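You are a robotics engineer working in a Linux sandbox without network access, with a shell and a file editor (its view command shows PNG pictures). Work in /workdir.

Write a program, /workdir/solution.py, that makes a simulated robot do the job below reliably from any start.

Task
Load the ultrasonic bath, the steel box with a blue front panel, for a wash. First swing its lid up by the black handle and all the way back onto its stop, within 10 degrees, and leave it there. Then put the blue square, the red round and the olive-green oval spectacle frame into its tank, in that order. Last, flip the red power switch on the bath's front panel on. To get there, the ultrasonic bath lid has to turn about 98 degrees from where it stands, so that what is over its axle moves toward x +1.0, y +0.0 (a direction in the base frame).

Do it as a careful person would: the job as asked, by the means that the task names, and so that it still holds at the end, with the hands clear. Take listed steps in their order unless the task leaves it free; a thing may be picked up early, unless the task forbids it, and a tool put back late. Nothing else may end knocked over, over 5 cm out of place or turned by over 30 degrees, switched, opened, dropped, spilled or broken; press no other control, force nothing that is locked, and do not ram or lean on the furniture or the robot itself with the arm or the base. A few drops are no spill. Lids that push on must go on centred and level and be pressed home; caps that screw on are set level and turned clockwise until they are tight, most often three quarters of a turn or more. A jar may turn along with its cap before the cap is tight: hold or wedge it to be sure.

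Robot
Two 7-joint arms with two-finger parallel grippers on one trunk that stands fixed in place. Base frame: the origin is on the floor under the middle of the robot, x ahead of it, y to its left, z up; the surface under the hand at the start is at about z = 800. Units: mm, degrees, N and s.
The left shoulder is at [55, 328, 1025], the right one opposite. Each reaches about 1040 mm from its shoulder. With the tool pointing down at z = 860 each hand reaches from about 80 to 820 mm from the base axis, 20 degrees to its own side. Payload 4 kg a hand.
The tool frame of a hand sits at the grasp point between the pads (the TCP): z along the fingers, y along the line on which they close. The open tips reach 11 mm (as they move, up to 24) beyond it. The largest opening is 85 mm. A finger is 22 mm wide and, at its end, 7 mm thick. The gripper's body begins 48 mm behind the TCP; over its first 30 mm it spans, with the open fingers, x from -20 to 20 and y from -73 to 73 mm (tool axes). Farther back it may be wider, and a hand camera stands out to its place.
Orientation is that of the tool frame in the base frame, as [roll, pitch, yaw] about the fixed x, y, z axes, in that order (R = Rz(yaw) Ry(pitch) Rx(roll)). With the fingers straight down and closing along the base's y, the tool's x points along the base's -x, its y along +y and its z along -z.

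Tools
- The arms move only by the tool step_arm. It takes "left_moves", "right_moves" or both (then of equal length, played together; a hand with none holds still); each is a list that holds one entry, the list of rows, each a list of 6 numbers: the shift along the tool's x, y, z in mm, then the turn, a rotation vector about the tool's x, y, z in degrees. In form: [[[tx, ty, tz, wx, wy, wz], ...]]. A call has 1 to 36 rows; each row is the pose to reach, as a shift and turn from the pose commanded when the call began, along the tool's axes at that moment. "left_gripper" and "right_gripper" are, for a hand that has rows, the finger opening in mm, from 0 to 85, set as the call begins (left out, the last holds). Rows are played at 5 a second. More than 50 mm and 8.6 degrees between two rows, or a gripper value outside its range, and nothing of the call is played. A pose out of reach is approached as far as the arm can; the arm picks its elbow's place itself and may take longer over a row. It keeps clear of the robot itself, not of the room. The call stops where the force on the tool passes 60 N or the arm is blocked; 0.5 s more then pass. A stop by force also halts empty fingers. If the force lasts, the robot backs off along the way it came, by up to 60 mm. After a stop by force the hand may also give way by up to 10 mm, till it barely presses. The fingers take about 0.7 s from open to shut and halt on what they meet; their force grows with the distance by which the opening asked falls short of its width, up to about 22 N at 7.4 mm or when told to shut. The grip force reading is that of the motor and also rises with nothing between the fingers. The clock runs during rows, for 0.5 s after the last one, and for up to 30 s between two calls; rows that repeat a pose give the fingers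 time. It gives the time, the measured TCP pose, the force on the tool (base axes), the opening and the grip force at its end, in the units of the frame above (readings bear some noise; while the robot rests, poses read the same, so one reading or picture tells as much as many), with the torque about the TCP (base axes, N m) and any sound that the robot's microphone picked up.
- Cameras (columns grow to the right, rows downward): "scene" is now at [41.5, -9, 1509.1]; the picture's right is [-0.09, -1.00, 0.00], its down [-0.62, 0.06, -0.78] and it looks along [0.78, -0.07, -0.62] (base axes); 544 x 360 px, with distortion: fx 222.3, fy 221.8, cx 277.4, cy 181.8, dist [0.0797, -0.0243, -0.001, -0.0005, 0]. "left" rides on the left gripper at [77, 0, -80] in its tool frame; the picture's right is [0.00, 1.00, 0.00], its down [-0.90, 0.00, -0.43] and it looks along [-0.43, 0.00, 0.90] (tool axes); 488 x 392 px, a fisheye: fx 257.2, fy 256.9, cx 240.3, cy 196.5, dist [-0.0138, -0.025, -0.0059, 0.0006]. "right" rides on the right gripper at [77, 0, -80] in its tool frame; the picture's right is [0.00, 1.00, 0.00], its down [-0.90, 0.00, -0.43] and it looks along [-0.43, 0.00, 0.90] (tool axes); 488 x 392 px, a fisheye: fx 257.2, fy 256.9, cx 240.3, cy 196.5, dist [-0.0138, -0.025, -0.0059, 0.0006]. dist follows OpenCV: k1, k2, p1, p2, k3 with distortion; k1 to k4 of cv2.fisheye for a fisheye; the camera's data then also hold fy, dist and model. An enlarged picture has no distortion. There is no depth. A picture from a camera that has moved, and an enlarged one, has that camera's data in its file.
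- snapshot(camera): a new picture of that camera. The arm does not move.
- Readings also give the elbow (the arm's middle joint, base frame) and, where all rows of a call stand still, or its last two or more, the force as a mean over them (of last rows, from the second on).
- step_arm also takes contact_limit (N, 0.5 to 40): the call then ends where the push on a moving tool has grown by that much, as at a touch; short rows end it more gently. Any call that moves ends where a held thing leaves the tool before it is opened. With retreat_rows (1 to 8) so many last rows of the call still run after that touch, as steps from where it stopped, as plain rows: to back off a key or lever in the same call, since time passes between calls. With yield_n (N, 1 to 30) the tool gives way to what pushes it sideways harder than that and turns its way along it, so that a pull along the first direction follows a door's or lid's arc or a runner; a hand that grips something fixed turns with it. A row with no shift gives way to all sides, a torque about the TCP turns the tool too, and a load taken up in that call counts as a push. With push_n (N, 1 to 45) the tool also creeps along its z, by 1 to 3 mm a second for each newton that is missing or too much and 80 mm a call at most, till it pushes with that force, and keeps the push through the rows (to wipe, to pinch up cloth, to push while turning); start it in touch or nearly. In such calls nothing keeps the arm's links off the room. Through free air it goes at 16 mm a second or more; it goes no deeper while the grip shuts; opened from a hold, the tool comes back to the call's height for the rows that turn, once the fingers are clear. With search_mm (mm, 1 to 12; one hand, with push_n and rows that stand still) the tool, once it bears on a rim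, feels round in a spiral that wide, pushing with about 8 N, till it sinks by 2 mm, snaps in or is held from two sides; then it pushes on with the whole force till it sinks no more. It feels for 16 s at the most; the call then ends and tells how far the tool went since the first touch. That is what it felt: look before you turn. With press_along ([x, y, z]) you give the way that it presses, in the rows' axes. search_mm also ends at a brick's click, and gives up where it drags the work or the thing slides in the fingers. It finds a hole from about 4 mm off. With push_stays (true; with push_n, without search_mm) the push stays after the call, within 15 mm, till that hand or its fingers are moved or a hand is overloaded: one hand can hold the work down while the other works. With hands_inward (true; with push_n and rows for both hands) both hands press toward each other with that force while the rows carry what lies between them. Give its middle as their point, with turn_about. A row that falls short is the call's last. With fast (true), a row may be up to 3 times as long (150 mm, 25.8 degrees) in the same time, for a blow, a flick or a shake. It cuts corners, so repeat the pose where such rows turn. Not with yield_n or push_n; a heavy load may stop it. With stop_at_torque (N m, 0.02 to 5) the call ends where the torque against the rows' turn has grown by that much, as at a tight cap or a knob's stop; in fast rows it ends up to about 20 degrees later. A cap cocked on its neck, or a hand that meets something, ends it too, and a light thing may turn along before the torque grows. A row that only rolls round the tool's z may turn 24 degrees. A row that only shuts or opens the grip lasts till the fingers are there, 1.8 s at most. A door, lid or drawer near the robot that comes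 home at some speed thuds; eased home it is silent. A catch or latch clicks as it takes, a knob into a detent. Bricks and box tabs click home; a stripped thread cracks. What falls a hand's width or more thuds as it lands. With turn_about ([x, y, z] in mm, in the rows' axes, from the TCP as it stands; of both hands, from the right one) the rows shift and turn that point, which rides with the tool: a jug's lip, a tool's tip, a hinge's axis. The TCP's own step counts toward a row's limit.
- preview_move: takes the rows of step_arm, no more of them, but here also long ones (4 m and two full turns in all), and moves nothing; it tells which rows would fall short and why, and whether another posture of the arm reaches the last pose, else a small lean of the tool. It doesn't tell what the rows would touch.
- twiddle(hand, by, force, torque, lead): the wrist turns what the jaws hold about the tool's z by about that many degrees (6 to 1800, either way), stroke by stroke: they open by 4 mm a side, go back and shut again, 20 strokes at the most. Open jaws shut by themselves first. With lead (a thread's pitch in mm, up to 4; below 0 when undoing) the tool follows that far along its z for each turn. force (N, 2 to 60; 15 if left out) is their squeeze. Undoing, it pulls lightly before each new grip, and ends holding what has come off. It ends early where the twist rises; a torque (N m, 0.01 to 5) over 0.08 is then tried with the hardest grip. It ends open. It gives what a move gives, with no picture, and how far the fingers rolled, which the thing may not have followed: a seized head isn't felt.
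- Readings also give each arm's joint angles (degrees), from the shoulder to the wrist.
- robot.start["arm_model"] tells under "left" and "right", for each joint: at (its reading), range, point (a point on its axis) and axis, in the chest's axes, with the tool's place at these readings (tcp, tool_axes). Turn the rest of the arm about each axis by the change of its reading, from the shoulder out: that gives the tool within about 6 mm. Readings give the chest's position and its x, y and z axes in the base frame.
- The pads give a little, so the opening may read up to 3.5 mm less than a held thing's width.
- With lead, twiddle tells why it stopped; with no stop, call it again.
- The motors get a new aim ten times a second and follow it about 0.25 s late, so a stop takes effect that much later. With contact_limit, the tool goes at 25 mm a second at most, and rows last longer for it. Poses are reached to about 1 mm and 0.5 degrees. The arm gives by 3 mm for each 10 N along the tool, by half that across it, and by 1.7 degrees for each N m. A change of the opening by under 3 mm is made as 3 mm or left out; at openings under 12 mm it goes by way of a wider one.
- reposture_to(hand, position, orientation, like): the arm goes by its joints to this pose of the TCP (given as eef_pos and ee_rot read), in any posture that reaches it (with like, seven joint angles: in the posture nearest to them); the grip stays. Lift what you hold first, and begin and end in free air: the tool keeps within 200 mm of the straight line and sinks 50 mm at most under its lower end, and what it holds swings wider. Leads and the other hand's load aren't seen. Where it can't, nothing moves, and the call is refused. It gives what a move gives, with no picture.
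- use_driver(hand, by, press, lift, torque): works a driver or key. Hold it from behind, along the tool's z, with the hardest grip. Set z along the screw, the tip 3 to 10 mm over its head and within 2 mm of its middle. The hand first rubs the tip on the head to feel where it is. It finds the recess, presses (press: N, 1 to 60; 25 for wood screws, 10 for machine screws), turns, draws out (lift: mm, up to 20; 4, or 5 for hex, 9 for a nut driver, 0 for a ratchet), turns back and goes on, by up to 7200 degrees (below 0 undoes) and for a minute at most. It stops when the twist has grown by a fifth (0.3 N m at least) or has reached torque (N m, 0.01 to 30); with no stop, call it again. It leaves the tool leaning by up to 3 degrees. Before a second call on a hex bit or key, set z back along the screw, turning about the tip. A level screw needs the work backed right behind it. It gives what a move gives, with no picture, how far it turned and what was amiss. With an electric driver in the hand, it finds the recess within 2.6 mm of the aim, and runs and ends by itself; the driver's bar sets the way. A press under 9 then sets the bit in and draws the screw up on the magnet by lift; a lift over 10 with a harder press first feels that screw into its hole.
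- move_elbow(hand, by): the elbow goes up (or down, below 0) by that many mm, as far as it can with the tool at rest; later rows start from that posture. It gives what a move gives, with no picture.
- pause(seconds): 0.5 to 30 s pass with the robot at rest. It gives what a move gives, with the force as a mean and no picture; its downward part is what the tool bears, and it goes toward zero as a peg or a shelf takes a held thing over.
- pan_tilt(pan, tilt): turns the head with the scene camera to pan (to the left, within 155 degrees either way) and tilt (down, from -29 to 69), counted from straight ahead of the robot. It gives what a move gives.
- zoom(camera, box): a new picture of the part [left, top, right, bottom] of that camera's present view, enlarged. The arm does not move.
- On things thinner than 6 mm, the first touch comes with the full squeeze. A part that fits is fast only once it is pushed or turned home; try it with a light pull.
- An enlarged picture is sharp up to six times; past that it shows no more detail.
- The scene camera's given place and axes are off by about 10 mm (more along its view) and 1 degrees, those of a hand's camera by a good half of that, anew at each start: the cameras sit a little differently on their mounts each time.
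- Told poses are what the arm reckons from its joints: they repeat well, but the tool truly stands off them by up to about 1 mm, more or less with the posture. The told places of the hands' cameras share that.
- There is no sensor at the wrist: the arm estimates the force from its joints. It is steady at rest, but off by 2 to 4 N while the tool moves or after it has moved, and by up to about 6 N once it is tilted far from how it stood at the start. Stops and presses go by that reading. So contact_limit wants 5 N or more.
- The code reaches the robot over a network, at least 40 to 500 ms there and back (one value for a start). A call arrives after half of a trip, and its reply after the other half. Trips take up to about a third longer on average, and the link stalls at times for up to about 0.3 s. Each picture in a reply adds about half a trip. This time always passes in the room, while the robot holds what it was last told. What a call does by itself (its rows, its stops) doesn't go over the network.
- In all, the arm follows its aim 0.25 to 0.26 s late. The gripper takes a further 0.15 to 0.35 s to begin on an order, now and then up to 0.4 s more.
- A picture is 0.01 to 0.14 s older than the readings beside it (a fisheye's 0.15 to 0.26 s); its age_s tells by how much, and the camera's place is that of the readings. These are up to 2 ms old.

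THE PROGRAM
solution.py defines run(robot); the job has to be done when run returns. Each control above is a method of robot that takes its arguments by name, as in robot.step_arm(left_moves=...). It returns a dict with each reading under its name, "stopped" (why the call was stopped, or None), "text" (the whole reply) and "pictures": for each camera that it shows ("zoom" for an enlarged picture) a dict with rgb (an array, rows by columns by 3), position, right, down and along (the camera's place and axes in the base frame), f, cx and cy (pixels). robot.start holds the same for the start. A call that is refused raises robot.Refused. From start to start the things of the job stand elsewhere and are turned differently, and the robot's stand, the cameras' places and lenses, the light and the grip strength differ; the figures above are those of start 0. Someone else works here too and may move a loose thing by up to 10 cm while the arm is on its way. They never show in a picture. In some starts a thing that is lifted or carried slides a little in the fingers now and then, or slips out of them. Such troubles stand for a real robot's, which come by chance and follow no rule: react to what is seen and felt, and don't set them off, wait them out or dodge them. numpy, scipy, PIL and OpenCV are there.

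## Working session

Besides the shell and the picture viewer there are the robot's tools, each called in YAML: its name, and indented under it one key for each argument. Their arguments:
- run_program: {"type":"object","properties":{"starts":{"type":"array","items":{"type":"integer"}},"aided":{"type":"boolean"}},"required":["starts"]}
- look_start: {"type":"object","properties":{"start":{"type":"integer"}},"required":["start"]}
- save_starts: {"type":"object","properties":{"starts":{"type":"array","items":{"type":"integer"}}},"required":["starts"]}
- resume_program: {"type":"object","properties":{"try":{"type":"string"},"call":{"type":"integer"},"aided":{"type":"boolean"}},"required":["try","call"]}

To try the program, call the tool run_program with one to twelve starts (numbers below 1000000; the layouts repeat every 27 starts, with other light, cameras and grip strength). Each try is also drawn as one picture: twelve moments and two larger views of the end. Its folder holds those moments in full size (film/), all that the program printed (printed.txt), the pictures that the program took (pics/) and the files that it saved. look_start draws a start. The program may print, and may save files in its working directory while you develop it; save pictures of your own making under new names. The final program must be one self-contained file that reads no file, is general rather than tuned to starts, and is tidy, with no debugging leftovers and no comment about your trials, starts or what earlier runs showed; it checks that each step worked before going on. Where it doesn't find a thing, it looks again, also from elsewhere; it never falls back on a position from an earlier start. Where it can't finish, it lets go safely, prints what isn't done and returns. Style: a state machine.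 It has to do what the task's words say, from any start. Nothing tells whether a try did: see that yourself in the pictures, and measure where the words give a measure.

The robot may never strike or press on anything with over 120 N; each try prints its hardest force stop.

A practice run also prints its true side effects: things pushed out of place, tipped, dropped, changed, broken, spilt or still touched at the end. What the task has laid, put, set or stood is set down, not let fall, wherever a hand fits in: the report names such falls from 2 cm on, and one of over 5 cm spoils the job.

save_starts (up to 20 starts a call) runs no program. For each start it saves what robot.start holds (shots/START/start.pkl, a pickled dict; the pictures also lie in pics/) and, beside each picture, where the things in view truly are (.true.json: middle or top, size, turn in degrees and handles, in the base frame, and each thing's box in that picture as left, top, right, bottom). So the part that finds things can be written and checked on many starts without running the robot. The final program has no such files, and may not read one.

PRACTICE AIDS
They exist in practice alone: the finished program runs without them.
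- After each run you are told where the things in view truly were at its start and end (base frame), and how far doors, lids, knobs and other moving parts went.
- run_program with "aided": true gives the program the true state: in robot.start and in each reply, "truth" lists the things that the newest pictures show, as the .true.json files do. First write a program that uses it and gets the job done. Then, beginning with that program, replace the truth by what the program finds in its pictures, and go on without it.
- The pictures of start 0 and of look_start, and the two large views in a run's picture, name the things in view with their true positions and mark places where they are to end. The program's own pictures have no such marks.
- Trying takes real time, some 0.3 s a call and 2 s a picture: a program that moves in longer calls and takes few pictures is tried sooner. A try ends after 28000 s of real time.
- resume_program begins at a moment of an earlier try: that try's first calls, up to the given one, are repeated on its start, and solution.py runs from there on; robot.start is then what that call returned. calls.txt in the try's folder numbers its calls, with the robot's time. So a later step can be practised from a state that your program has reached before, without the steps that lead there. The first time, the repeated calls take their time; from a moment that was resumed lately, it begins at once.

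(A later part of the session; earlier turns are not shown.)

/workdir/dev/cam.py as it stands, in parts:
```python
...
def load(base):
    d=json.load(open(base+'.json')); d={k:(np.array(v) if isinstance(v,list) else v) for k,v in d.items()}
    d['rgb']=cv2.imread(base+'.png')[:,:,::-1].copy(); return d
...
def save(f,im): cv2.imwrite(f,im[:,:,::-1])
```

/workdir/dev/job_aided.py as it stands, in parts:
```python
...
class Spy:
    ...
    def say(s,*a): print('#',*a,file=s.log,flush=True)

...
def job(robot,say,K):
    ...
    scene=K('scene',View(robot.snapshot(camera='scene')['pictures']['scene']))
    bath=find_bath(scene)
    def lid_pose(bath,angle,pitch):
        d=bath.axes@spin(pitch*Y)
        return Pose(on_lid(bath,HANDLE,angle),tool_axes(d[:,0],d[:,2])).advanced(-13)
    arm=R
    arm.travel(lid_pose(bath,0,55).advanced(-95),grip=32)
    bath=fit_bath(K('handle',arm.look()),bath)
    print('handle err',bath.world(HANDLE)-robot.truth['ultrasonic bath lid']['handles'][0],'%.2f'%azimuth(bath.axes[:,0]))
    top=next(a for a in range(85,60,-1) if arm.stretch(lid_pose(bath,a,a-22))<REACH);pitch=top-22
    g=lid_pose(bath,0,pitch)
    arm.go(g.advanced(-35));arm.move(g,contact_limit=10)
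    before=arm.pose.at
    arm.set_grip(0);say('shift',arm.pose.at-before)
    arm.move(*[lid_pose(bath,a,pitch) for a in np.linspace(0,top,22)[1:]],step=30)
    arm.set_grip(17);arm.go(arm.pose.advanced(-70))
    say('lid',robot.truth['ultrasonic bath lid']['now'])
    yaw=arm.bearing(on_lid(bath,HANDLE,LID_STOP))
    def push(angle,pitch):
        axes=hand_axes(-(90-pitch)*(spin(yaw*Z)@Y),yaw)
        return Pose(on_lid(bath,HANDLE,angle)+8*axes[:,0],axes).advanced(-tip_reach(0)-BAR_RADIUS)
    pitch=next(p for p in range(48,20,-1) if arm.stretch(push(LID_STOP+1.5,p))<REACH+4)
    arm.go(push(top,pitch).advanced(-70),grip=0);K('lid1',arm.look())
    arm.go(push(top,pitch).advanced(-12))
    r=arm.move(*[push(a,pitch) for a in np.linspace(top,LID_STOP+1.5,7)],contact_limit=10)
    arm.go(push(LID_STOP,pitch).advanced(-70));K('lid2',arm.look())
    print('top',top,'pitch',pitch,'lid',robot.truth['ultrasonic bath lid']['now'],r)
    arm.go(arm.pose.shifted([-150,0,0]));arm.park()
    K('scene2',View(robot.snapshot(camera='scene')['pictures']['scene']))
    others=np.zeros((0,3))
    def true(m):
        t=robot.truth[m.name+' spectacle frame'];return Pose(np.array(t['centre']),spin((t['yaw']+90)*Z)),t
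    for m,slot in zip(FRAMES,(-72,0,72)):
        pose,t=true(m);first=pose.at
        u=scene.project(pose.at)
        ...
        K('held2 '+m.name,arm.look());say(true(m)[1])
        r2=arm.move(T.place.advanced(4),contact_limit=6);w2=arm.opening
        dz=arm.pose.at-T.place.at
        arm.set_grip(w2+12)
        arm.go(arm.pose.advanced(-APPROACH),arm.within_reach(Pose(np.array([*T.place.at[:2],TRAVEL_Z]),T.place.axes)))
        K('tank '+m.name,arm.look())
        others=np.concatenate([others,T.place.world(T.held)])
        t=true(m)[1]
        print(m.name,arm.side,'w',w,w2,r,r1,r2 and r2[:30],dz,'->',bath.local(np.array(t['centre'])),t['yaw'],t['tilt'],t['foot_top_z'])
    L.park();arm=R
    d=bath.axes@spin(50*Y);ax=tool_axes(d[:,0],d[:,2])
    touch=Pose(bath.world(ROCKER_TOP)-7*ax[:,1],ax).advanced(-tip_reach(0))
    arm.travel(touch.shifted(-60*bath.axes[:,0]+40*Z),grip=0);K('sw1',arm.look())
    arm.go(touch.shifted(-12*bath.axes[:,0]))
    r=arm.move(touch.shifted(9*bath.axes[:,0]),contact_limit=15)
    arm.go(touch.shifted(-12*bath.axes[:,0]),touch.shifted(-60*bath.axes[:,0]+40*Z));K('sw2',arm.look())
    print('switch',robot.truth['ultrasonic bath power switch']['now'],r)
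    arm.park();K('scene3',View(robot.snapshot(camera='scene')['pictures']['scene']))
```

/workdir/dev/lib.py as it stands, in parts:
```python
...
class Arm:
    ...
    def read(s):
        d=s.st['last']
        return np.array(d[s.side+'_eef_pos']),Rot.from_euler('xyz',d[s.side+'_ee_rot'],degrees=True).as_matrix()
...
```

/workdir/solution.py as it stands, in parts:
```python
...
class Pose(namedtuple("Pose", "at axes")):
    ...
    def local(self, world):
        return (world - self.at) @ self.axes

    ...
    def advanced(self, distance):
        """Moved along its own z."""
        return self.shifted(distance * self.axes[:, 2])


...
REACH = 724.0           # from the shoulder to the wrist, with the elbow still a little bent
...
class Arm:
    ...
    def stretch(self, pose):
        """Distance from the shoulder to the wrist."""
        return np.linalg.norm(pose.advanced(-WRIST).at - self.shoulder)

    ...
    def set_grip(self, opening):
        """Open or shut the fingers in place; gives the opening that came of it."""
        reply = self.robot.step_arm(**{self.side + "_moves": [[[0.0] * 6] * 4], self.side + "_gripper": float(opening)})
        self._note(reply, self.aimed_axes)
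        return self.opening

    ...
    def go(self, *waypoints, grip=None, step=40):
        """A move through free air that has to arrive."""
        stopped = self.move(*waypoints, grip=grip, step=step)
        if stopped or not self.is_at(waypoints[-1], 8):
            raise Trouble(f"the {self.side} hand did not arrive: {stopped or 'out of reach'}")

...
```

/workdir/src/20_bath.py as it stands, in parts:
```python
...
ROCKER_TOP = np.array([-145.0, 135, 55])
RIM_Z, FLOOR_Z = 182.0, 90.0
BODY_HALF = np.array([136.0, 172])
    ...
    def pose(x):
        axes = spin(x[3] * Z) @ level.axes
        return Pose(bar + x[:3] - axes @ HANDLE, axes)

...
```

run_program:
  starts: [1,2,3,4,5,6,7,8]
  aided: true

```text
start 1: the program ran to its end; ended at 150 s after 90 calls; force stops 0; side effects: none; picture: runs/010_start1/film.png
truly, at the start (base frame, mm): ultrasonic bath lid middle [663.0, -150.0, 985.0], turned to -0.0 degrees (shut 0.0, open 98.0); square spectacle frame middle [431.0, 219.0, 825.0], turned -90.0 degrees; round spectacle frame middle [491.0, 219.0, 827.0], turned -90.0 degrees; oval spectacle frame middle [552.0, 219.0, 824.0], turned -90.0 degrees; ultrasonic bath power switch middle [526.0, -15.0, 845.0], turned to -0.0 degrees (shut 0.0, open 20.0); measuring jug middle [485.0, -431.0, 872.0], turned -90.0 degrees; ultrasonic bath start button middle [528.0, -270.0, 856.0], slid to -0.0 (shut 0.0, open 4.0); left temple middle [446.0, 222.0, 830.0], turned to 8.0 degrees (shut 8.0, open 90.0); right temple middle [437.0, 215.0, 830.0], turned to 0.0 degrees (shut 0.0, open 90.0); right temple middle [497.0, 215.0, 830.0], turned to 0.0 degrees (shut 0.0, open 90.0); left temple middle [506.0, 222.0, 830.0], turned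 to 8.0 degrees (shut 8.0, open 90.0); unwashed dish middle [465.0, 219.0, 811.0], turned -90.0 degrees; right temple middle [557.0, 215.0, 829.0], turned to -0.0 degrees (shut 0.0, open 90.0); left temple middle [567.0, 222.0, 829.0], turned to 8.0 degrees (shut 8.0, open 90.0); blow-off stand air button middle [635.0, 350.0, 846.0], slid to -0.0 (shut 0.0, open 4.0); ultrasonic bath timer middle [523.0, -88.0, 847.0], turned to 0.0 degrees (shut 0.0, open 90.0)
truly, at the end (base frame, mm): ultrasonic bath lid middle [812.0, -150.0, 1122.0], turned to 97.8 degrees (shut 0.0, open 98.0); square spectacle frame middle [655.0, -217.0, 915.0], turned -177.0 degrees; ultrasonic tank middle [665.0, -150.0, 934.0], turned -90.0 degrees; round spectacle frame middle [656.0, -146.0, 917.0], turned -177.0 degrees; oval spectacle frame middle [662.0, -74.0, 914.0], turned -174.0 degrees; ultrasonic bath power switch middle [526.0, -15.0, 847.0], turned to 20.0 degrees (shut 0.0, open 20.0); measuring jug middle [485.0, -431.0, 872.0], turned -90.0 degrees; ultrasonic bath start button middle [528.0, -270.0, 856.0], slid to -0.0 (shut 0.0, open 4.0); blow-off stand air button middle [635.0, 350.0, 846.0], slid to -0.0 (shut 0.0, open 4.0); unwashed dish middle [467.0, 219.0, 811.0], turned -89.0 degrees
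truly, parts that move: ultrasonic bath lid turns from 0 (shut) to 98 (open) degrees: -0 at the start, -0 to 98 on the way, 97.8 at the end; ultrasonic bath power switch turns from 0 (shut) to 20 (open) degrees: -0 at the start, -0 to 20 on the way, 20 at the end; ultrasonic bath start button slides from 0 (shut) to 4 (open) mm: -0 at the start, -0 to -0 on the way, -0 at the end; left temple turns from 8 (shut) to 90 (open) degrees: 8 at the start, 8 to 8 on the way, 8 at the end; right temple turns from 0 (shut) to 90 (open) degrees: 0 at the start, 0 to 0 on the way, 0 at the end; right temple turns from 0 (shut) to 90 (open) degrees: 0 at the start, 0 to 0 on the way, 0 at the end; left temple turns from 8 (shut) to 90 (open) degrees: 8 at the start, 8 to 8 on the way, 8 at the end; right temple turns from 0 (shut) to 90 (open) degrees: -0 at the start, -0 to -0 on the way, -0 at the end
handle err [ 0.4 -1.5 -0.2] -0.40
top 76 pitch 42 lid 97.8 stopped in row 7 (right hand): the force on the tool changed by as much as was asked; the commanded pose now lies on the row's line, as far along as the tool got
square right w 24.0 23.6 None None stopped in row 2 (right hand): [0.  0.1 2.1] -> [-10.  -64.8 115.2] -177.0 0 [894.0, 937.0]
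round right w 24.0 23.6 None None stopped in row 2 (right hand): [ 0.1 -0.8  1.8] -> [ -9.5   6.2 117.2] -177.0 0 [894.0, 941.0]
oval right w 24.0 23.2 None None stopped in row 2 (right hand): [-0.9  0.2  4.4] -> [ -4.   78.3 114.2] -174.0 0 [894.0, 934.0]
switch 20.0 None

start 2: the program ran to its end; ended at 154 s after 90 calls; force stops 0; side effects: none; picture: runs/010_start2/film.png
truly, at the start (base frame, mm): ultrasonic bath lid middle [663.0, -200.0, 985.0], turned to -0.0 degrees (shut 0.0, open 98.0); square spectacle frame middle [431.0, 209.0, 825.0], turned -90.0 degrees; round spectacle frame middle [491.0, 209.0, 827.0], turned -90.0 degrees; oval spectacle frame middle [551.0, 209.0, 824.0], turned -90.0 degrees; ultrasonic bath power switch middle [526.0, -65.0, 845.0], turned to -0.0 degrees (shut 0.0, open 20.0); measuring jug middle [485.0, -441.0, 872.0], turned -90.0 degrees; ultrasonic bath start button middle [528.0, -320.0, 856.0], slid to -0.0 (shut 0.0, open 4.0); left temple middle [446.0, 212.0, 830.0], turned to 8.0 degrees (shut 8.0, open 90.0); right temple middle [437.0, 205.0, 830.0], turned to 0.0 degrees (shut 0.0, open 90.0); right temple middle [497.0, 205.0, 830.0], turned to 0.0 degrees (shut 0.0, open 90.0); left temple middle [506.0, 212.0, 830.0], turned to 8.0 degrees (shut 8.0, open 90.0); unwashed dish middle [465.0, 209.0, 811.0], turned -90.0 degrees; right temple middle [556.0, 205.0, 829.0], turned to 0.0 degrees (shut 0.0, open 90.0); ultrasonic bath timer middle [523.0, -138.0, 847.0], turned to 0.0 degrees (shut 0.0, open 90.0); left temple middle [566.0, 212.0, 829.0], turned to 8.0 degrees (shut 8.0, open 90.0); blow-off stand air button middle [635.0, 300.0, 846.0], slid to -0.0 (shut 0.0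, open 4.0)
truly, at the end (base frame, mm): ultrasonic bath lid middle [813.0, -200.0, 1121.0], turned to 98.0 degrees (shut 0.0, open 98.0); square spectacle frame middle [654.0, -267.0, 915.0], turned -177.0 degrees; ultrasonic tank middle [665.0, -200.0, 934.0], turned -90.0 degrees; round spectacle frame middle [654.0, -195.0, 917.0], turned -177.0 degrees; oval spectacle frame middle [656.0, -122.0, 914.0], turned -176.0 degrees; ultrasonic bath power switch middle [526.0, -65.0, 847.0], turned to 20.0 degrees (shut 0.0, open 20.0); measuring jug middle [485.0, -441.0, 872.0], turned -90.0 degrees; ultrasonic bath start button middle [528.0, -320.0, 856.0], slid to -0.0 (shut 0.0, open 4.0); plano lens blank middle [375.0, 720.0, 804.0], turned 90.0 degrees; right temple middle [650.0, -273.0, 920.0], turned to 0.0 degrees (shut 0.0, open 90.0); left temple middle [658.0, -282.0, 920.0], turned to 8.0 degrees (shut 8.0, open 90.0); unwashed dish middle [466.0, 209.0, 811.0], turned -90.0 degrees
truly, parts that move: ultrasonic bath lid turns from 0 (shut) to 98 (open) degrees: -0 at the start, -0 to 98 on the way, 98 at the end; ultrasonic bath power switch turns from 0 (shut) to 20 (open) degrees: -0 at the start, -0 to 20 on the way, 20 at the end; ultrasonic bath start button slides from 0 (shut) to 4 (open) mm: -0 at the start, -0 to -0 on the way, -0 at the end; left temple turns from 8 (shut) to 90 (open) degrees: 8 at the start, 8 to 8 on the way, 8 at the end; right temple turns from 0 (shut) to 90 (open) degrees: 0 at the start, 0 to 0 on the way, 0 at the end; right temple turns from 0 (shut) to 90 (open) degrees: 0 at the start, 0 to 0 on the way, 0 at the end; left temple turns from 8 (shut) to 90 (open) degrees: 8 at the start, 8 to 8 on the way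, 8 at the end; right temple turns from 0 (shut) to 90 (open) degrees: 0 at the start, 0 to 0 on the way, -0 at the end
handle err [-0.1 -1.1 -1.6] -0.75
top 77 pitch 44 lid 98.0 stopped in row 7 (right hand): the force on the tool changed by as much as was asked; the commanded pose now lies on the row's line, as far along as the tool got
square right w 23.9 23.9 None None stopped in row 2 (right hand): [0.1 0.1 4.6] -> [-10.  -64.5 116.6] -177.0 0 [894.0, 937.0]
round right w 23.9 23.9 None None stopped in row 2 (right hand): [0.1 0.5 4.9] -> [-11.    7.5 118.6] -177.0 0 [894.0, 941.0]
oval right w 23.9 23.9 None None stopped in row 2 (right hand): [-0.4  1.2  5.4] -> [ -9.9  80.5 115.6] -176.0 0 [894.0, 934.0]
switch 20.0 None

start 3: the program ran to its end; ended at 180 s after 94 calls; force stops 0; side effects: none; picture: runs/010_start3/film.png
truly, at the start (base frame, mm): ultrasonic bath lid middle [663.0, -50.0, 985.0], turned to -0.0 degrees (shut 0.0, open 98.0); square spectacle frame middle [334.0, 280.0, 825.0], turned -90.0 degrees; round spectacle frame middle [394.0, 280.0, 827.0], turned -90.0 degrees; oval spectacle frame middle [455.0, 280.0, 824.0], turned -90.0 degrees; ultrasonic bath power switch middle [526.0, 85.0, 845.0], turned to -0.0 degrees (shut 0.0, open 20.0); measuring jug middle [388.0, -370.0, 872.0], turned -90.0 degrees; left temple middle [349.0, 283.0, 830.0], turned to 8.0 degrees (shut 8.0, open 90.0); left temple middle [409.0, 283.0, 830.0], turned to 8.0 degrees (shut 8.0, open 90.0); right temple middle [400.0, 276.0, 830.0], turned to 0.0 degrees (shut 0.0, open 90.0); right temple middle [340.0, 276.0, 830.0], turned to 0.0 degrees (shut 0.0, open 90.0); right temple middle [460.0, 276.0, 829.0], turned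 to -0.0 degrees (shut 0.0, open 90.0); left temple middle [470.0, 283.0, 829.0], turned to 8.0 degrees (shut 8.0, open 90.0); unwashed dish middle [368.0, 280.0, 811.0], turned -90.0 degrees; ultrasonic bath start button middle [528.0, -170.0, 856.0], slid to -0.0 (shut 0.0, open 4.0); blow-off stand air button middle [635.0, 450.0, 846.0], slid to -0.0 (shut 0.0, open 4.0)
truly, at the end (base frame, mm): ultrasonic bath lid middle [809.0, -50.0, 1122.0], turned to 96.5 degrees (shut 0.0, open 98.0); ultrasonic tank middle [665.0, -50.0, 934.0], turned -90.0 degrees; oval spectacle frame middle [656.0, 28.0, 914.0], turned -177.0 degrees; ultrasonic bath power switch middle [526.0, 85.0, 847.0], turned to 20.0 degrees (shut 0.0, open 20.0); measuring jug middle [388.0, -370.0, 872.0], turned -90.0 degrees; unwashed dish middle [370.0, 280.0, 811.0], turned -90.0 degrees; blow-off stand air button middle [635.0, 450.0, 846.0], slid to -0.0 (shut 0.0, open 4.0)
truly, parts that move: ultrasonic bath lid turns from 0 (shut) to 98 (open) degrees: -0 at the start, -0 to 98 on the way, 96.5 at the end; ultrasonic bath power switch turns from 0 (shut) to 20 (open) degrees: -0 at the start, -0 to 20 on the way, 20 at the end; left temple turns from 8 (shut) to 90 (open) degrees: 8 at the start, 8 to 8 on the way, 8 at the end; left temple turns from 8 (shut) to 90 (open) degrees: 8 at the start, 8 to 8 on the way, 8 at the end; right temple turns from 0 (shut) to 90 (open) degrees: 0 at the start, 0 to 0 on the way, 0 at the end; right temple turns from 0 (shut) to 90 (open) degrees: 0 at the start, 0 to 0 on the way, 0 at the end; right temple turns from 0 (shut) to 90 (open) degrees: -0 at the start, -0 to -0 on the way, -0 at the end; left temple turns from 8 (shut) to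 90 (open) degrees: 8 at the start, 8 to 8 on the way, 8 at the end
handle err [ 0.5  0.2 -3.1] 0.07
top 72 pitch 37 lid 96.5 stopped in row 7 (right hand): the force on the tool changed by as much as was asked; the commanded pose now lies on the row's line, as far along as the tool got
square right w 23.6 23.6 None None stopped in row 2 (right hand): [-0.  -1.1  6.2] -> [ -8.5 -67.3 118.1] -177.0 0 [894.0, 937.0]
round right w 23.9 23.9 None None stopped in row 2 (right hand): [-0.4 -0.5  6.2] -> [ -9.4   5.7 120.1] -177.0 0 [894.0, 941.0]
oval left w 23.9 23.9 None None stopped in row 2 (left hand):  [0.6 0.2 6.7] -> [ -9.4  77.7 117.1] -177.0 0 [894.0, 934.0]
switch 20.0 None

start 4: the program ran to its end; ended at 171 s after 90 calls; force stops 0; side effects: none; picture: runs/010_start4/film.png
truly, at the start (base frame, mm): ultrasonic bath lid middle [663.0, -250.0, 985.0], turned to -0.0 degrees (shut 0.0, open 98.0); square spectacle frame middle [476.0, 80.0, 825.0], turned -90.0 degrees; round spectacle frame middle [536.0, 80.0, 827.0], turned -90.0 degrees; oval spectacle frame middle [597.0, 80.0, 824.0], turned -90.0 degrees; ultrasonic bath power switch middle [526.0, -115.0, 845.0], turned to -0.0 degrees (shut 0.0, open 20.0); ultrasonic bath start button middle [528.0, -370.0, 856.0], slid to -0.0 (shut 0.0, open 4.0); ultrasonic bath timer middle [523.0, -188.0, 847.0], turned to 0.0 degrees (shut 0.0, open 90.0); measuring jug middle [530.0, -570.0, 872.0], turned -90.0 degrees; blow-off stand air button middle [635.0, 250.0, 846.0], slid to -0.0 (shut 0.0, open 4.0); left temple middle [491.0, 83.0, 830.0], turned to 8.0 degrees (shut 8.0, open 90.0); right temple middle [482.0, 76.0, 830.0], turned to 0.0 degrees (shut 0.0, open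 90.0); left temple middle [551.0, 83.0, 830.0], turned to 8.0 degrees (shut 8.0, open 90.0); right temple middle [542.0, 76.0, 830.0], turned to 0.0 degrees (shut 0.0, open 90.0); unwashed dish middle [510.0, 80.0, 811.0], turned -90.0 degrees
truly, at the end (base frame, mm): ultrasonic bath lid middle [813.0, -250.0, 1121.0], turned to 98.0 degrees (shut 0.0, open 98.0); square spectacle frame middle [656.0, -315.0, 915.0], turned -177.0 degrees; ultrasonic tank middle [665.0, -250.0, 934.0], turned -90.0 degrees; round spectacle frame middle [656.0, -242.0, 917.0], turned -177.0 degrees; oval spectacle frame middle [655.0, -171.0, 914.0], turned -177.0 degrees; ultrasonic bath power switch middle [526.0, -115.0, 847.0], turned to 20.0 degrees (shut 0.0, open 20.0); measuring jug middle [530.0, -570.0, 872.0], turned -90.0 degrees; ultrasonic bath start button middle [528.0, -370.0, 856.0], slid to -0.0 (shut 0.0, open 4.0); plano lens blank middle [375.0, 670.0, 804.0], turned 90.0 degrees; right temple middle [653.0, -320.0, 920.0], turned to 0.0 degrees (shut 0.0, open 90.0); left temple middle [660.0, -330.0, 920.0], turned to 8.0 degrees (shut 8.0, open 90.0); right temple middle [652.0, -248.0, 920.0], turned to 0.1 degrees (shut 0.0, open 90.0)
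truly, parts that move: ultrasonic bath lid turns from 0 (shut) to 98 (open) degrees: -0 at the start, -0 to 98 on the way, 98 at the end; ultrasonic bath power switch turns from 0 (shut) to 20 (open) degrees: -0 at the start, -0 to 20 on the way, 20 at the end; ultrasonic bath start button slides from 0 (shut) to 4 (open) mm: -0 at the start, -0 to -0 on the way, -0 at the end; ultrasonic bath timer turns from 0 (shut) to 90 (open) degrees: 0 at the start, 0 to 0 on the way, 0 at the end; blow-off stand air button slides from 0 (shut) to 4 (open) mm: -0 at the start, -0 to -0 on the way, -0 at the end; left temple turns from 8 (shut) to 90 (open) degrees: 8 at the start, 8 to 8 on the way, 8 at the end; right temple turns from 0 (shut) to 90 (open) degrees: 0 at the start, 0 to 0 on the way, 0 at the end; left temple turns from 8 (shut) to 90 (open) degrees: 8 at the start, 8 to 8 on the way, 8 at the end
handle err [-0.2  0.8 -0.7] 0.16
top 77 pitch 43 lid 98.0 stopped in row 7 (right hand): the force on the tool changed by as much as was asked; the commanded pose now lies on the row's line, as far along as the tool got
square right w 23.9 23.6 None None stopped in row 2 (right hand): [ 0.6 -0.3  3.7] -> [ -9.  -66.1 115.7] -177.0 0 [894.0, 937.0]
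round right w 23.9 23.9 None None stopped in row 2 (right hand): [0.1 0.4 3.2] -> [ -8.8   6.9 117.7] -177.0 0 [894.0, 941.0]
oval right w 23.6 23.6 None None stopped in row 2 (right hand): [-0.5  0.1  5.2] -> [ -9.6  77.9 114.7] -177.0 0 [894.0, 934.0]
switch 20.0 None

start 5: the program ran to its end; ended at 172 s after 90 calls; force stops 0; side effects: none; picture: runs/010_start5/film.png
truly, at the start (base frame, mm): ultrasonic bath lid middle [613.0, -200.0, 985.0], turned to -0.0 degrees (shut 0.0, open 98.0); square spectacle frame middle [381.0, 229.0, 825.0], turned -90.0 degrees; round spectacle frame middle [441.0, 229.0, 827.0], turned -90.0 degrees; oval spectacle frame middle [501.0, 229.0, 824.0], turned -90.0 degrees; ultrasonic bath power switch middle [476.0, -65.0, 845.0], turned to -0.0 degrees (shut 0.0, open 20.0); measuring jug middle [435.0, -422.0, 872.0], turned -90.0 degrees; ultrasonic bath start button middle [478.0, -320.0, 856.0], slid to -0.0 (shut 0.0, open 4.0); left temple middle [396.0, 232.0, 830.0], turned to 8.0 degrees (shut 8.0, open 90.0); right temple middle [387.0, 225.0, 830.0], turned to 0.0 degrees (shut 0.0, open 90.0); right temple middle [447.0, 225.0, 830.0], turned to 0.0 degrees (shut 0.0, open 90.0); left temple middle [456.0, 232.0, 830.0], turned to 8.0 degrees (shut 8.0, open 90.0); unwashed dish middle [415.0, 229.0, 811.0], turned -90.0 degrees; right temple middle [506.0, 225.0, 829.0], turned to 0.0 degrees (shut 0.0, open 90.0); left temple middle [516.0, 232.0, 829.0], turned to 8.0 degrees (shut 8.0, open 90.0); blow-off stand air button middle [585.0, 300.0, 846.0], slid to -0.0 (shut 0.0, open 4.0); ultrasonic bath timer middle [473.0, -138.0, 847.0], turned to 0.0 degrees (shut 0.0,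 open 90.0)
truly, at the end (base frame, mm): ultrasonic bath lid middle [763.0, -200.0, 1121.0], turned to 98.0 degrees (shut 0.0, open 98.0); square spectacle frame middle [606.0, -265.0, 915.0], turned -176.0 degrees; ultrasonic tank middle [615.0, -200.0, 934.0], turned -90.0 degrees; round spectacle frame middle [607.0, -195.0, 917.0], turned -177.0 degrees; oval spectacle frame middle [605.0, -122.0, 914.0], turned -176.0 degrees; ultrasonic bath power switch middle [476.0, -65.0, 847.0], turned to 20.0 degrees (shut 0.0, open 20.0); measuring jug middle [435.0, -422.0, 872.0], turned -90.0 degrees; ultrasonic bath start button middle [478.0, -320.0, 856.0], slid to -0.0 (shut 0.0, open 4.0); right temple middle [603.0, -271.0, 920.0], turned to 0.0 degrees (shut 0.0, open 90.0); left temple middle [610.0, -280.0, 920.0], turned to 8.0 degrees (shut 8.0, open 90.0); plano lens blank middle [325.0, 720.0, 804.0], turned 90.0 degrees; unwashed dish middle [415.0, 229.0, 811.0], turned -90.0 degrees; blow-off stand air button middle [585.0, 300.0, 846.0], slid to -0.0 (shut 0.0, open 4.0); left temple middle [611.0, -210.0, 919.0], turned to 8.0 degrees (shut 8.0, open 90.0); right temple middle [604.0, -200.0, 920.0], turned to 0.1 degrees (shut 0.0, open 90.0)
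truly, parts that move: ultrasonic bath lid turns from 0 (shut) to 98 (open) degrees: -0 at the start, -0 to 98 on the way, 98 at the end; ultrasonic bath power switch turns from 0 (shut) to 20 (open) degrees: -0 at the start, -0 to 20 on the way, 20 at the end; ultrasonic bath start button slides from 0 (shut) to 4 (open) mm: -0 at the start, -0 to -0 on the way, -0 at the end; left temple turns from 8 (shut) to 90 (open) degrees: 8 at the start, 8 to 8 on the way, 8 at the end; right temple turns from 0 (shut) to 90 (open) degrees: 0 at the start, 0 to 0 on the way, 0 at the end; right temple turns from 0 (shut) to 90 (open) degrees: 0 at the start, 0 to 0 on the way, 0 at the end; left temple turns from 8 (shut) to 90 (open) degrees: 8 at the start, 8 to 8 on the way, 8 at the end; right temple turns from 0 (shut) to 90 (open) degrees: 0 at the start, 0 to 0 on the way, -0 at the end
handle err [ 0.3 -0.2 -0.7] 0.07
top 81 pitch 48 lid 98.0 None
square right w 23.7 23.7 None None stopped in row 2 (right hand): [-0.2  0.4  3.7] -> [ -9.4 -65.  115.7] -176.0 0 [894.0, 937.0]
round right w 23.7 23.7 None None stopped in row 2 (right hand): [ 0.1 -0.2  3.4] -> [ -8.3   5.  117.7] -177.0 0 [894.0, 941.0]
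oval right w 23.9 23.9 None None stopped in row 2 (right hand): [ 0.2 -0.1  3.6] -> [-10.2  78.  114.7] -176.0 0 [894.0, 934.0]
switch 20.0 None

start 6: the program ran to its end; ended at 156 s after 90 calls; force stops 0; side effects: none; picture: runs/010_start6/film.png
truly, at the start (base frame, mm): ultrasonic bath lid middle [613.0, -100.0, 985.0], turned to -0.0 degrees (shut 0.0, open 98.0); square spectacle frame middle [339.0, 230.0, 825.0], turned -90.0 degrees; round spectacle frame middle [399.0, 230.0, 827.0], turned -90.0 degrees; oval spectacle frame middle [460.0, 230.0, 824.0], turned -90.0 degrees; ultrasonic bath power switch middle [476.0, 35.0, 845.0], turned to -0.0 degrees (shut 0.0, open 20.0); measuring jug middle [393.0, -420.0, 872.0], turned -90.0 degrees; ultrasonic bath start button middle [478.0, -220.0, 856.0], slid to -0.0 (shut 0.0, open 4.0); left temple middle [354.0, 233.0, 830.0], turned to 8.0 degrees (shut 8.0, open 90.0); left temple middle [414.0, 233.0, 830.0], turned to 8.0 degrees (shut 8.0, open 90.0); right temple middle [345.0, 226.0, 830.0], turned to 0.0 degrees (shut 0.0, open 90.0); right temple middle [405.0, 226.0, 830.0], turned to 0.0 degrees (shut 0.0, open 90.0); right temple middle [465.0, 226.0, 829.0], turned to -0.0 degrees (shut 0.0, open 90.0); left temple middle [475.0, 233.0, 829.0], turned to 8.0 degrees (shut 8.0, open 90.0); unwashed dish middle [373.0, 230.0, 811.0], turned -90.0 degrees; blow-off stand air button middle [585.0, 400.0, 846.0], slid to -0.0 (shut 0.0, open 4.0); ultrasonic bath timer middle [473.0, -38.0, 847.0], turned to 0.0 degrees (shut 0.0, open 90.0)
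truly, at the end (base frame, mm): ultrasonic bath lid middle [763.0, -100.0, 1121.0], turned to 98.0 degrees (shut 0.0, open 98.0); square spectacle frame middle [606.0, -166.0, 915.0], turned -176.0 degrees; ultrasonic tank middle [615.0, -100.0, 934.0], turned -90.0 degrees; round spectacle frame middle [606.0, -93.0, 917.0], turned -177.0 degrees; oval spectacle frame middle [606.0, -21.0, 914.0], turned -176.0 degrees; ultrasonic bath power switch middle [476.0, 35.0, 847.0], turned to 20.0 degrees (shut 0.0, open 20.0); measuring jug middle [393.0, -420.0, 872.0], turned -90.0 degrees; blow-off stand air button middle [585.0, 400.0, 846.0], slid to -0.0 (shut 0.0, open 4.0); ultrasonic bath start button middle [478.0, -220.0, 856.0], slid to -0.0 (shut 0.0, open 4.0); unwashed dish middle [374.0, 230.0, 811.0], turned -90.0 degrees
truly, parts that move: ultrasonic bath lid turns from 0 (shut) to 98 (open) degrees: -0 at the start, -0 to 98 on the way, 98 at the end; ultrasonic bath power switch turns from 0 (shut) to 20 (open) degrees: -0 at the start, -0 to 20 on the way, 20 at the end; ultrasonic bath start button slides from 0 (shut) to 4 (open) mm: -0 at the start, -0 to -0 on the way, -0 at the end; left temple turns from 8 (shut) to 90 (open) degrees: 8 at the start, 8 to 8 on the way, 8 at the end; left temple turns from 8 (shut) to 90 (open) degrees: 8 at the start, 8 to 8 on the way, 8 at the end; right temple turns from 0 (shut) to 90 (open) degrees: 0 at the start, 0 to 0.1 on the way, 0.1 at the end; right temple turns from 0 (shut) to 90 (open) degrees: 0 at the start, 0 to 0 on the way, 0 at the end; right temple turns from 0 (shut) to 90 (open) degrees: -0 at the start, -0 to -0 on the way, -0 at the end
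handle err [ 0.5 -0.  -1.5] 0.11
top 78 pitch 47 lid 98.0 stopped in row 7 (right hand): the force on the tool changed by as much as was asked; the commanded pose now lies on the row's line, as far along as the tool got
square right w 24.1 24.1 None None stopped in row 2 (right hand): [ 0.  -0.3  5.2] -> [ -9.7 -66.2 116.5] -176.0 0 [894.0, 937.0]
round right w 24.1 23.5 None None stopped in row 2 (right hand): [-0.3 -0.3  6.1] -> [ -9.5   6.8 118.5] -177.0 0 [894.0, 941.0]
oval right w 24.1 23.5 None None stopped in row 2 (right hand): [0.1 0.4 6. ] -> [ -9.4  78.8 115.5] -176.0 0 [894.0, 934.0]
switch 20.0 None

start 7: the program ran to its end; ended at 185 s after 94 calls; force stops 0; side effects: none; picture: runs/010_start7/film.png
truly, at the start (base frame, mm): ultrasonic bath lid middle [663.0, -100.0, 985.0], turned to -0.0 degrees (shut 0.0, open 98.0); square spectacle frame middle [431.0, 336.0, 825.0], turned -90.0 degrees; round spectacle frame middle [491.0, 336.0, 827.0], turned -90.0 degrees; oval spectacle frame middle [551.0, 336.0, 824.0], turned -90.0 degrees; ultrasonic bath power switch middle [526.0, 35.0, 845.0], turned to -0.0 degrees (shut 0.0, open 20.0); measuring jug middle [485.0, -314.0, 873.0], turned -90.0 degrees; right temple middle [437.0, 332.0, 830.0], turned to 0.0 degrees (shut 0.0, open 90.0); left temple middle [446.0, 339.0, 830.0], turned to 8.0 degrees (shut 8.0, open 90.0); right temple middle [497.0, 332.0, 830.0], turned to 0.0 degrees (shut 0.0, open 90.0); left temple middle [506.0, 339.0, 830.0], turned to 8.0 degrees (shut 8.0, open 90.0); ultrasonic bath start button middle [528.0, -220.0, 856.0], slid to -0.0 (shut 0.0, open 4.0); unwashed dish middle [465.0, 336.0, 811.0], turned -90.0 degrees; right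 temple middle [556.0, 332.0, 829.0], turned to 0.0 degrees (shut 0.0, open 90.0); left temple middle [566.0, 339.0, 829.0], turned to 8.0 degrees (shut 8.0, open 90.0); blow-off stand air button middle [635.0, 400.0, 846.0], slid to -0.0 (shut 0.0, open 4.0); ultrasonic bath timer middle [523.0, -38.0, 847.0], turned to 0.0 degrees (shut 0.0, open 90.0)
truly, at the end (base frame, mm): ultrasonic bath lid middle [811.0, -100.0, 1122.0], turned to 97.2 degrees (shut 0.0, open 98.0); ultrasonic tank middle [665.0, -100.0, 934.0], turned -90.0 degrees; oval spectacle frame middle [655.0, -22.0, 914.0], turned 169.0 degrees; ultrasonic bath power switch middle [526.0, 35.0, 847.0], turned to 20.0 degrees (shut 0.0, open 20.0); measuring jug middle [485.0, -314.0, 873.0], turned -90.0 degrees; unwashed dish middle [466.0, 336.0, 811.0], turned -90.0 degrees; ultrasonic bath start button middle [528.0, -220.0, 856.0], slid to -0.0 (shut 0.0, open 4.0); blow-off stand air button middle [635.0, 400.0, 846.0], slid to -0.0 (shut 0.0, open 4.0)
truly, parts that move: ultrasonic bath lid turns from 0 (shut) to 98 (open) degrees: -0 at the start, -0 to 98 on the way, 97.2 at the end; ultrasonic bath power switch turns from 0 (shut) to 20 (open) degrees: -0 at the start, -0 to 20 on the way, 20 at the end; right temple turns from 0 (shut) to 90 (open) degrees: 0 at the start, 0 to 0 on the way, 0 at the end; left temple turns from 8 (shut) to 90 (open) degrees: 8 at the start, 8 to 8 on the way, 8 at the end; right temple turns from 0 (shut) to 90 (open) degrees: 0 at the start, 0 to 0 on the way, 0 at the end; left temple turns from 8 (shut) to 90 (open) degrees: 8 at the start, 8 to 8 on the way, 8 at the end; ultrasonic bath start button slides from 0 (shut) to 4 (open) mm: -0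 at the start, -0 to -0 on the way, -0 at the end; right temple turns from 0 (shut) to 90 (open) degrees: 0 at the start, 0 to 0 on the way, -0 at the end
handle err [ 0.4 -0.4 -1. ] -0.04
top 73 pitch 39 lid 97.2 stopped in row 7 (right hand): the force on the tool changed by as much as was asked; the commanded pose now lies on the row's line, as far along as the tool got
square right w 24.0 24.0 None None stopped in row 2 (right hand): [-1.2 -0.   4.1] -> [-10.4 -65.5 116. ] -176.0 0 [894.0, 937.0]
round left w 24.0 23.5 None None stopped in row 2 (left hand):  [-0.3  0.9  3.8] -> [-27.4   5.5 118. ] 171.0 0 [894.0, 941.0]
oval left w 24.0 24.0 None None stopped in row 2 (left hand):  [-0.1  0.7  5.7] -> [-10.5  78.5 115. ] 169.0 0 [894.0, 934.0]
switch 20.0 None

start 8: the program ran to its end; ended at 40 s after 13 calls; force stops 0; side effects: none; picture: runs/010_start8/film.png
truly, at the start (base frame, mm): ultrasonic bath lid middle [613.0, -150.0, 985.0], turned to -0.0 degrees (shut 0.0, open 98.0); square spectacle frame middle [546.0, 180.0, 825.0], turned -90.0 degrees; round spectacle frame middle [606.0, 180.0, 827.0], turned -90.0 degrees; oval spectacle frame middle [667.0, 180.0, 824.0], turned -90.0 degrees; ultrasonic bath power switch middle [476.0, -15.0, 845.0], turned to -0.0 degrees (shut 0.0, open 20.0); ultrasonic bath start button middle [478.0, -270.0, 856.0], slid to -0.0 (shut 0.0, open 4.0); blow-off stand air button middle [585.0, 350.0, 846.0], slid to -0.0 (shut 0.0, open 4.0); measuring jug middle [600.0, -470.0, 872.0], turned -90.0 degrees; right temple middle [552.0, 176.0, 830.0], turned to 0.0 degrees (shut 0.0, open 90.0); left temple middle [561.0, 183.0, 830.0], turned to 8.0 degrees (shut 8.0, open 90.0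); ultrasonic bath timer middle [473.0, -88.0, 847.0], turned to 0.0 degrees (shut 0.0, open 90.0); right temple middle [612.0, 176.0, 830.0], turned to 0.0 degrees (shut 0.0, open 90.0); unwashed dish middle [580.0, 180.0, 811.0], turned -90.0 degrees; left temple middle [621.0, 183.0, 830.0], turned to 8.0 degrees (shut 8.0, open 90.0)
truly, at the end (base frame, mm): ultrasonic bath lid middle [721.0, -150.0, 1120.0], turned to 79.9 degrees (shut 0.0, open 98.0); square spectacle frame middle [546.0, 180.0, 825.0], turned -90.0 degrees; ultrasonic tank middle [615.0, -150.0, 934.0], turned -90.0 degrees; round spectacle frame middle [606.0, 180.0, 827.0], turned -90.0 degrees; oval spectacle frame middle [667.0, 180.0, 824.0], turned -90.0 degrees; ultrasonic bath power switch middle [476.0, -15.0, 845.0], turned to -0.0 degrees (shut 0.0, open 20.0); blow-off stand air button middle [585.0, 350.0, 846.0], slid to -0.0 (shut 0.0, open 4.0); plano lens blank middle [325.0, 770.0, 804.0], turned 90.0 degrees
truly, parts that move: ultrasonic bath lid turns from 0 (shut) to 98 (open) degrees: -0 at the start, -0 to 80.1 on the way, 79.9 at the end; ultrasonic bath power switch turns from 0 (shut) to 20 (open) degrees: -0 at the start, -0 to -0 on the way, -0 at the end; ultrasonic bath start button slides from 0 (shut) to 4 (open) mm: -0 at the start, -0 to -0 on the way, -0 at the end; blow-off stand air button slides from 0 (shut) to 4 (open) mm: -0 at the start, -0 to -0 on the way, -0 at the end; right temple turns from 0 (shut) to 90 (open) degrees: 0 at the start, 0 to 0 on the way, 0 at the end; left temple turns from 8 (shut) to 90 (open) degrees: 8 at the start, 8 to 8 on the way, 8 at the end; ultrasonic bath timer turns from 0 (shut) to 90 (open) degrees: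 0 at the start, 0 to 0 on the way, 0 at the end; right temple turns from 0 (shut) to 90 (open) degrees: 0 at the start, 0 to 0 on the way, 0 at the end
handle err [ 0.5  0.3 -1.6] -0.01
TROUBLE the right hand did not arrive: out of reach
```

```bash
cd /workdir && cut -c1-420 runs/010_start8/log.txt | tail -6; python3 - <<'E'
import pickle,numpy as np,cv2
from PIL import Image,ImageDraw
v=pickle.load(open('runs/010_start1/views.pkl','rb'))
print([t for t,_,_ in v])
sel=[x for x in v if x[0] in('side square','over square','hover square','held square','held2 square','tank square','side oval','over oval','hover oval','tank oval','sw1','sw2')]
W=Image.new('RGB',(488*4,392*3))
for k,(t,p,_) in enumerate(sel):
    W.paste(Image.fromarray(p['rgb']),((k%4)*488,(k//4)*392));ImageDraw.Draw(W).text(((k%4)*488+3,(k//4)*392+3),t,fill=(255,255,0))
W.save('pics/m1.png')
E
```

```text
9 step_arm right 30.0 [492.2, -149.4, 1029.2] F [-1.9, -1.4, 1.4] w 31.9 q [ -4.  10. -43. 111.  40.  42.  27.] []
10 step_arm right 32.1 [492.3, -149.6, 1029.5] F [-1.5, -1.0, 2.1] w 9.9 q [ -4.  10. -43. 111.  40.  42.  27.] []
# shift [ 0.1 -0.2  0.3]
11 step_arm right 37.0 [729.1, -149.6, 1246.9] F [-3.4, 0.6, -0.2] w 9.9 q [ 13.  42. -37.  19.  43.  93.  67.] []
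12 step_arm right 38.9 [729.0, -149.6, 1247.0] F [-1.4, -0.4, 0.0] w 17.2 q [ 13.  42. -38.  19.  42.  93.  68.] []
13 step_arm right 40.3 [697.7, -150.3, 1295.3] F [0.1, -0.4, -1.7] w 17.2 q [ 20.  44. -34.   2.  45. 104.  74.] ['right hand out of reach, approached as far as the arm can: row 2 (row 2: joint 4 at its end (1 is at the shoulder); short by 12.0 mm and 0.0 degrees)']
['scene', 'handle', 'lid1', 'lid2', 'scene2', 'zoom square', 'side square', 'over square', 'hover square', 'held square', 'held2 square', 'tank square', 'zoom round', 'side round', 'over round', 'hover round', 'held round', 'held2 round', 'tank round', 'zoom oval', 'side oval', 'over oval', 'hover oval', 'held oval', 'held2 oval', 'tank oval', 'sw1', 'sw2', 'scene3']
```

View /workdir/pics/m1.png

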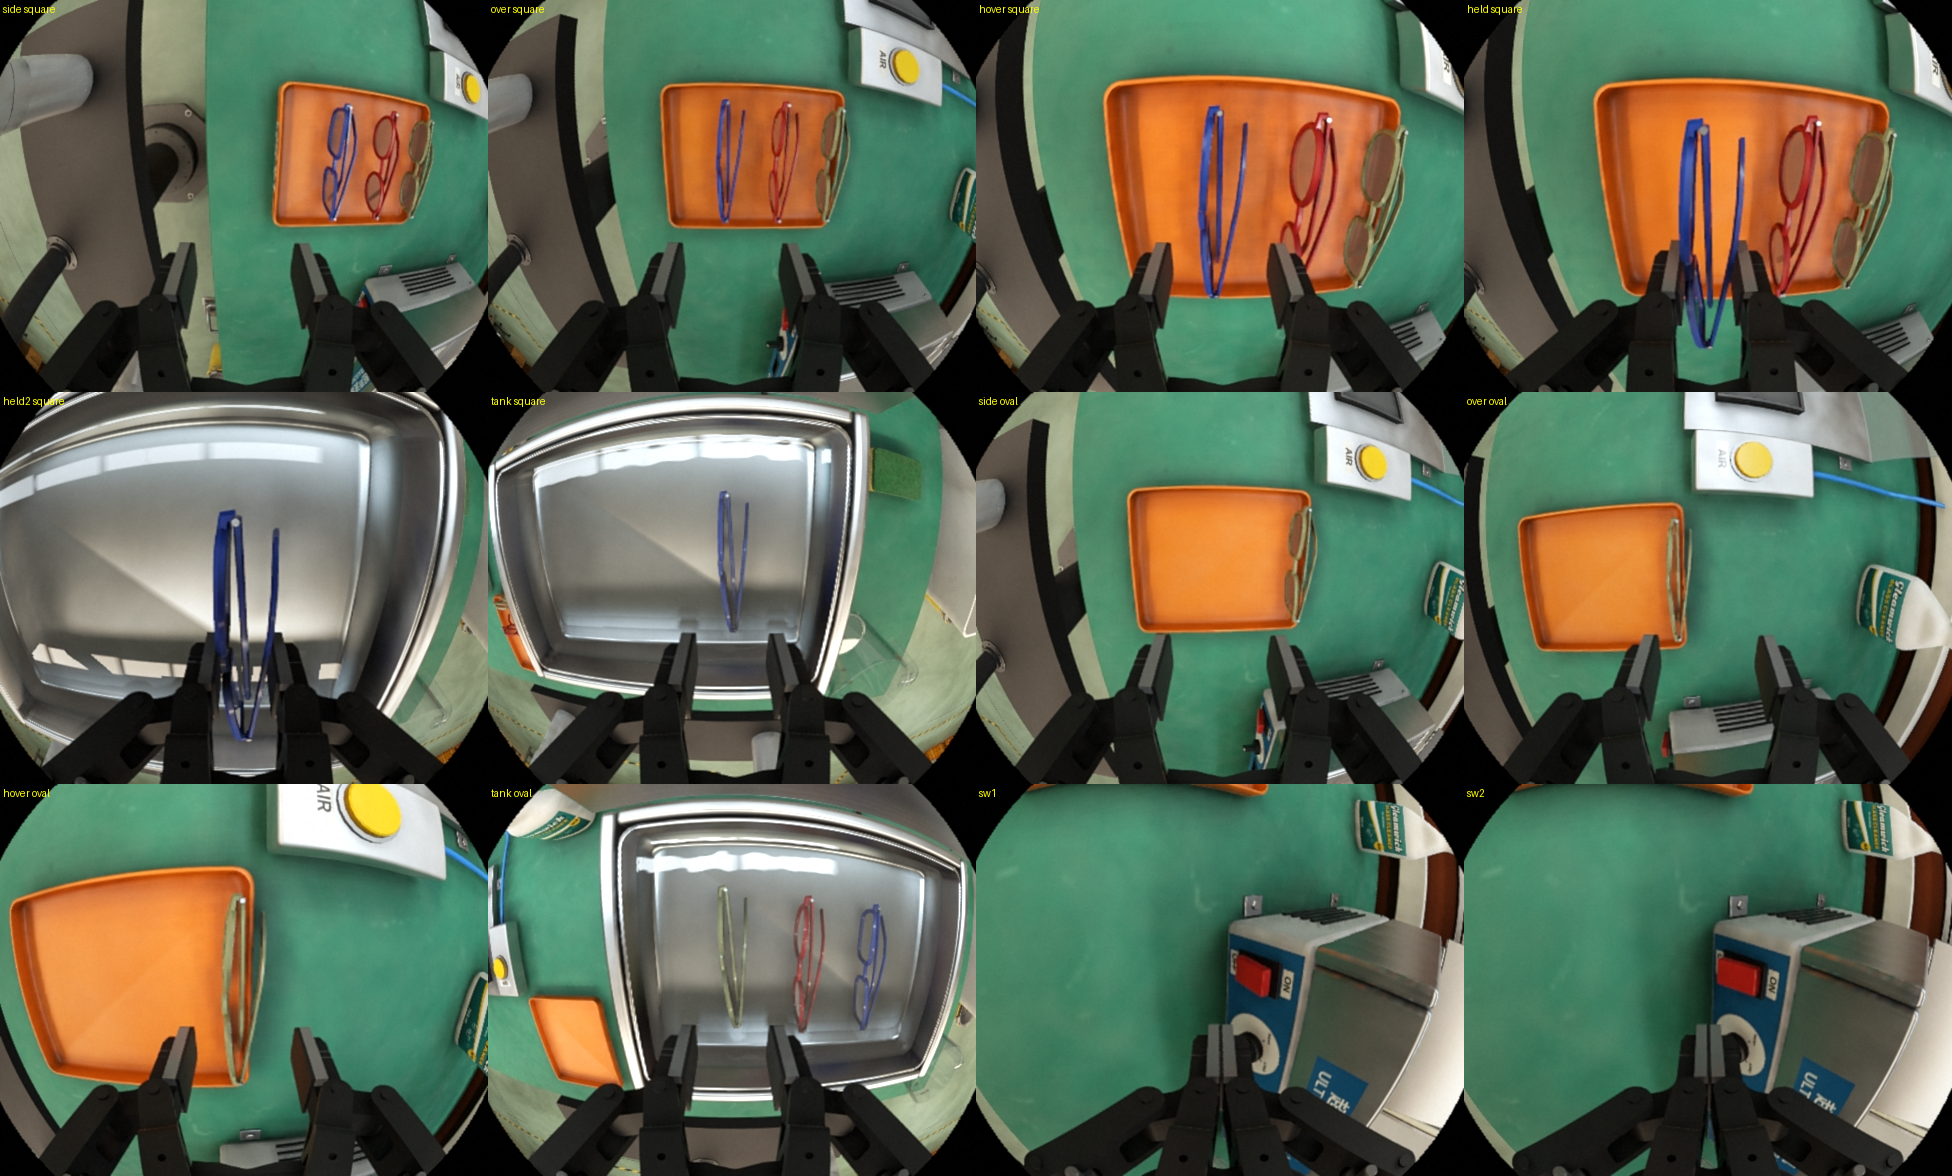

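```bash
cd /workdir && python3 - <<'E'
s=open('dev/job_aided.py').read()
s=s.replace("top=next(a for a in range(85,60,-1) if arm.stretch(lid_pose(bath,a,a-22))<REACH);pitch=top-22","top=next(a for a in range(80,60,-1) if max(arm.stretch(lid_pose(bath,a,a-22).advanced(-d)) for d in(0,32))<REACH);pitch=top-22")
s=s.replace("arm.set_grip(17);arm.go(arm.pose.advanced(-70))","arm.set_grip(17);arm.go(arm.pose.advanced(-32))")
s=s.replace("print('handle err',","say('handle err',").replace("print('top',top,'pitch',pitch,'lid',robot.truth['ultrasonic bath lid']['now'],r)","print('top',top,'pitch',pitch,bool(r))")
s=s.replace("print(m.name,arm.side,'w',w,w2,r,r1,r2 and r2[:30],dz,'->',bath.local(np.array(t['centre'])),t['yaw'],t['tilt'],t['foot_top_z'])","print(m.name,arm.side,w,w2,r,r1,bool(r2),dz[2].round(),t['tilt'])")
s=s.replace("print('switch',robot.truth['ultrasonic bath power switch']['now'],r)","")
open('dev/job_aided.py','w').write(s)
E
sed -i 's/RIM_Z, FLOOR_Z = 182.0, 90.0/RIM_Z, FLOOR_Z = 182.0, 94.0/' src/20_bath.py
cat src/10* src/20* src/30* src/40* src/50* dev/job_aided.py > solution.py
```

```text
(no output)
```

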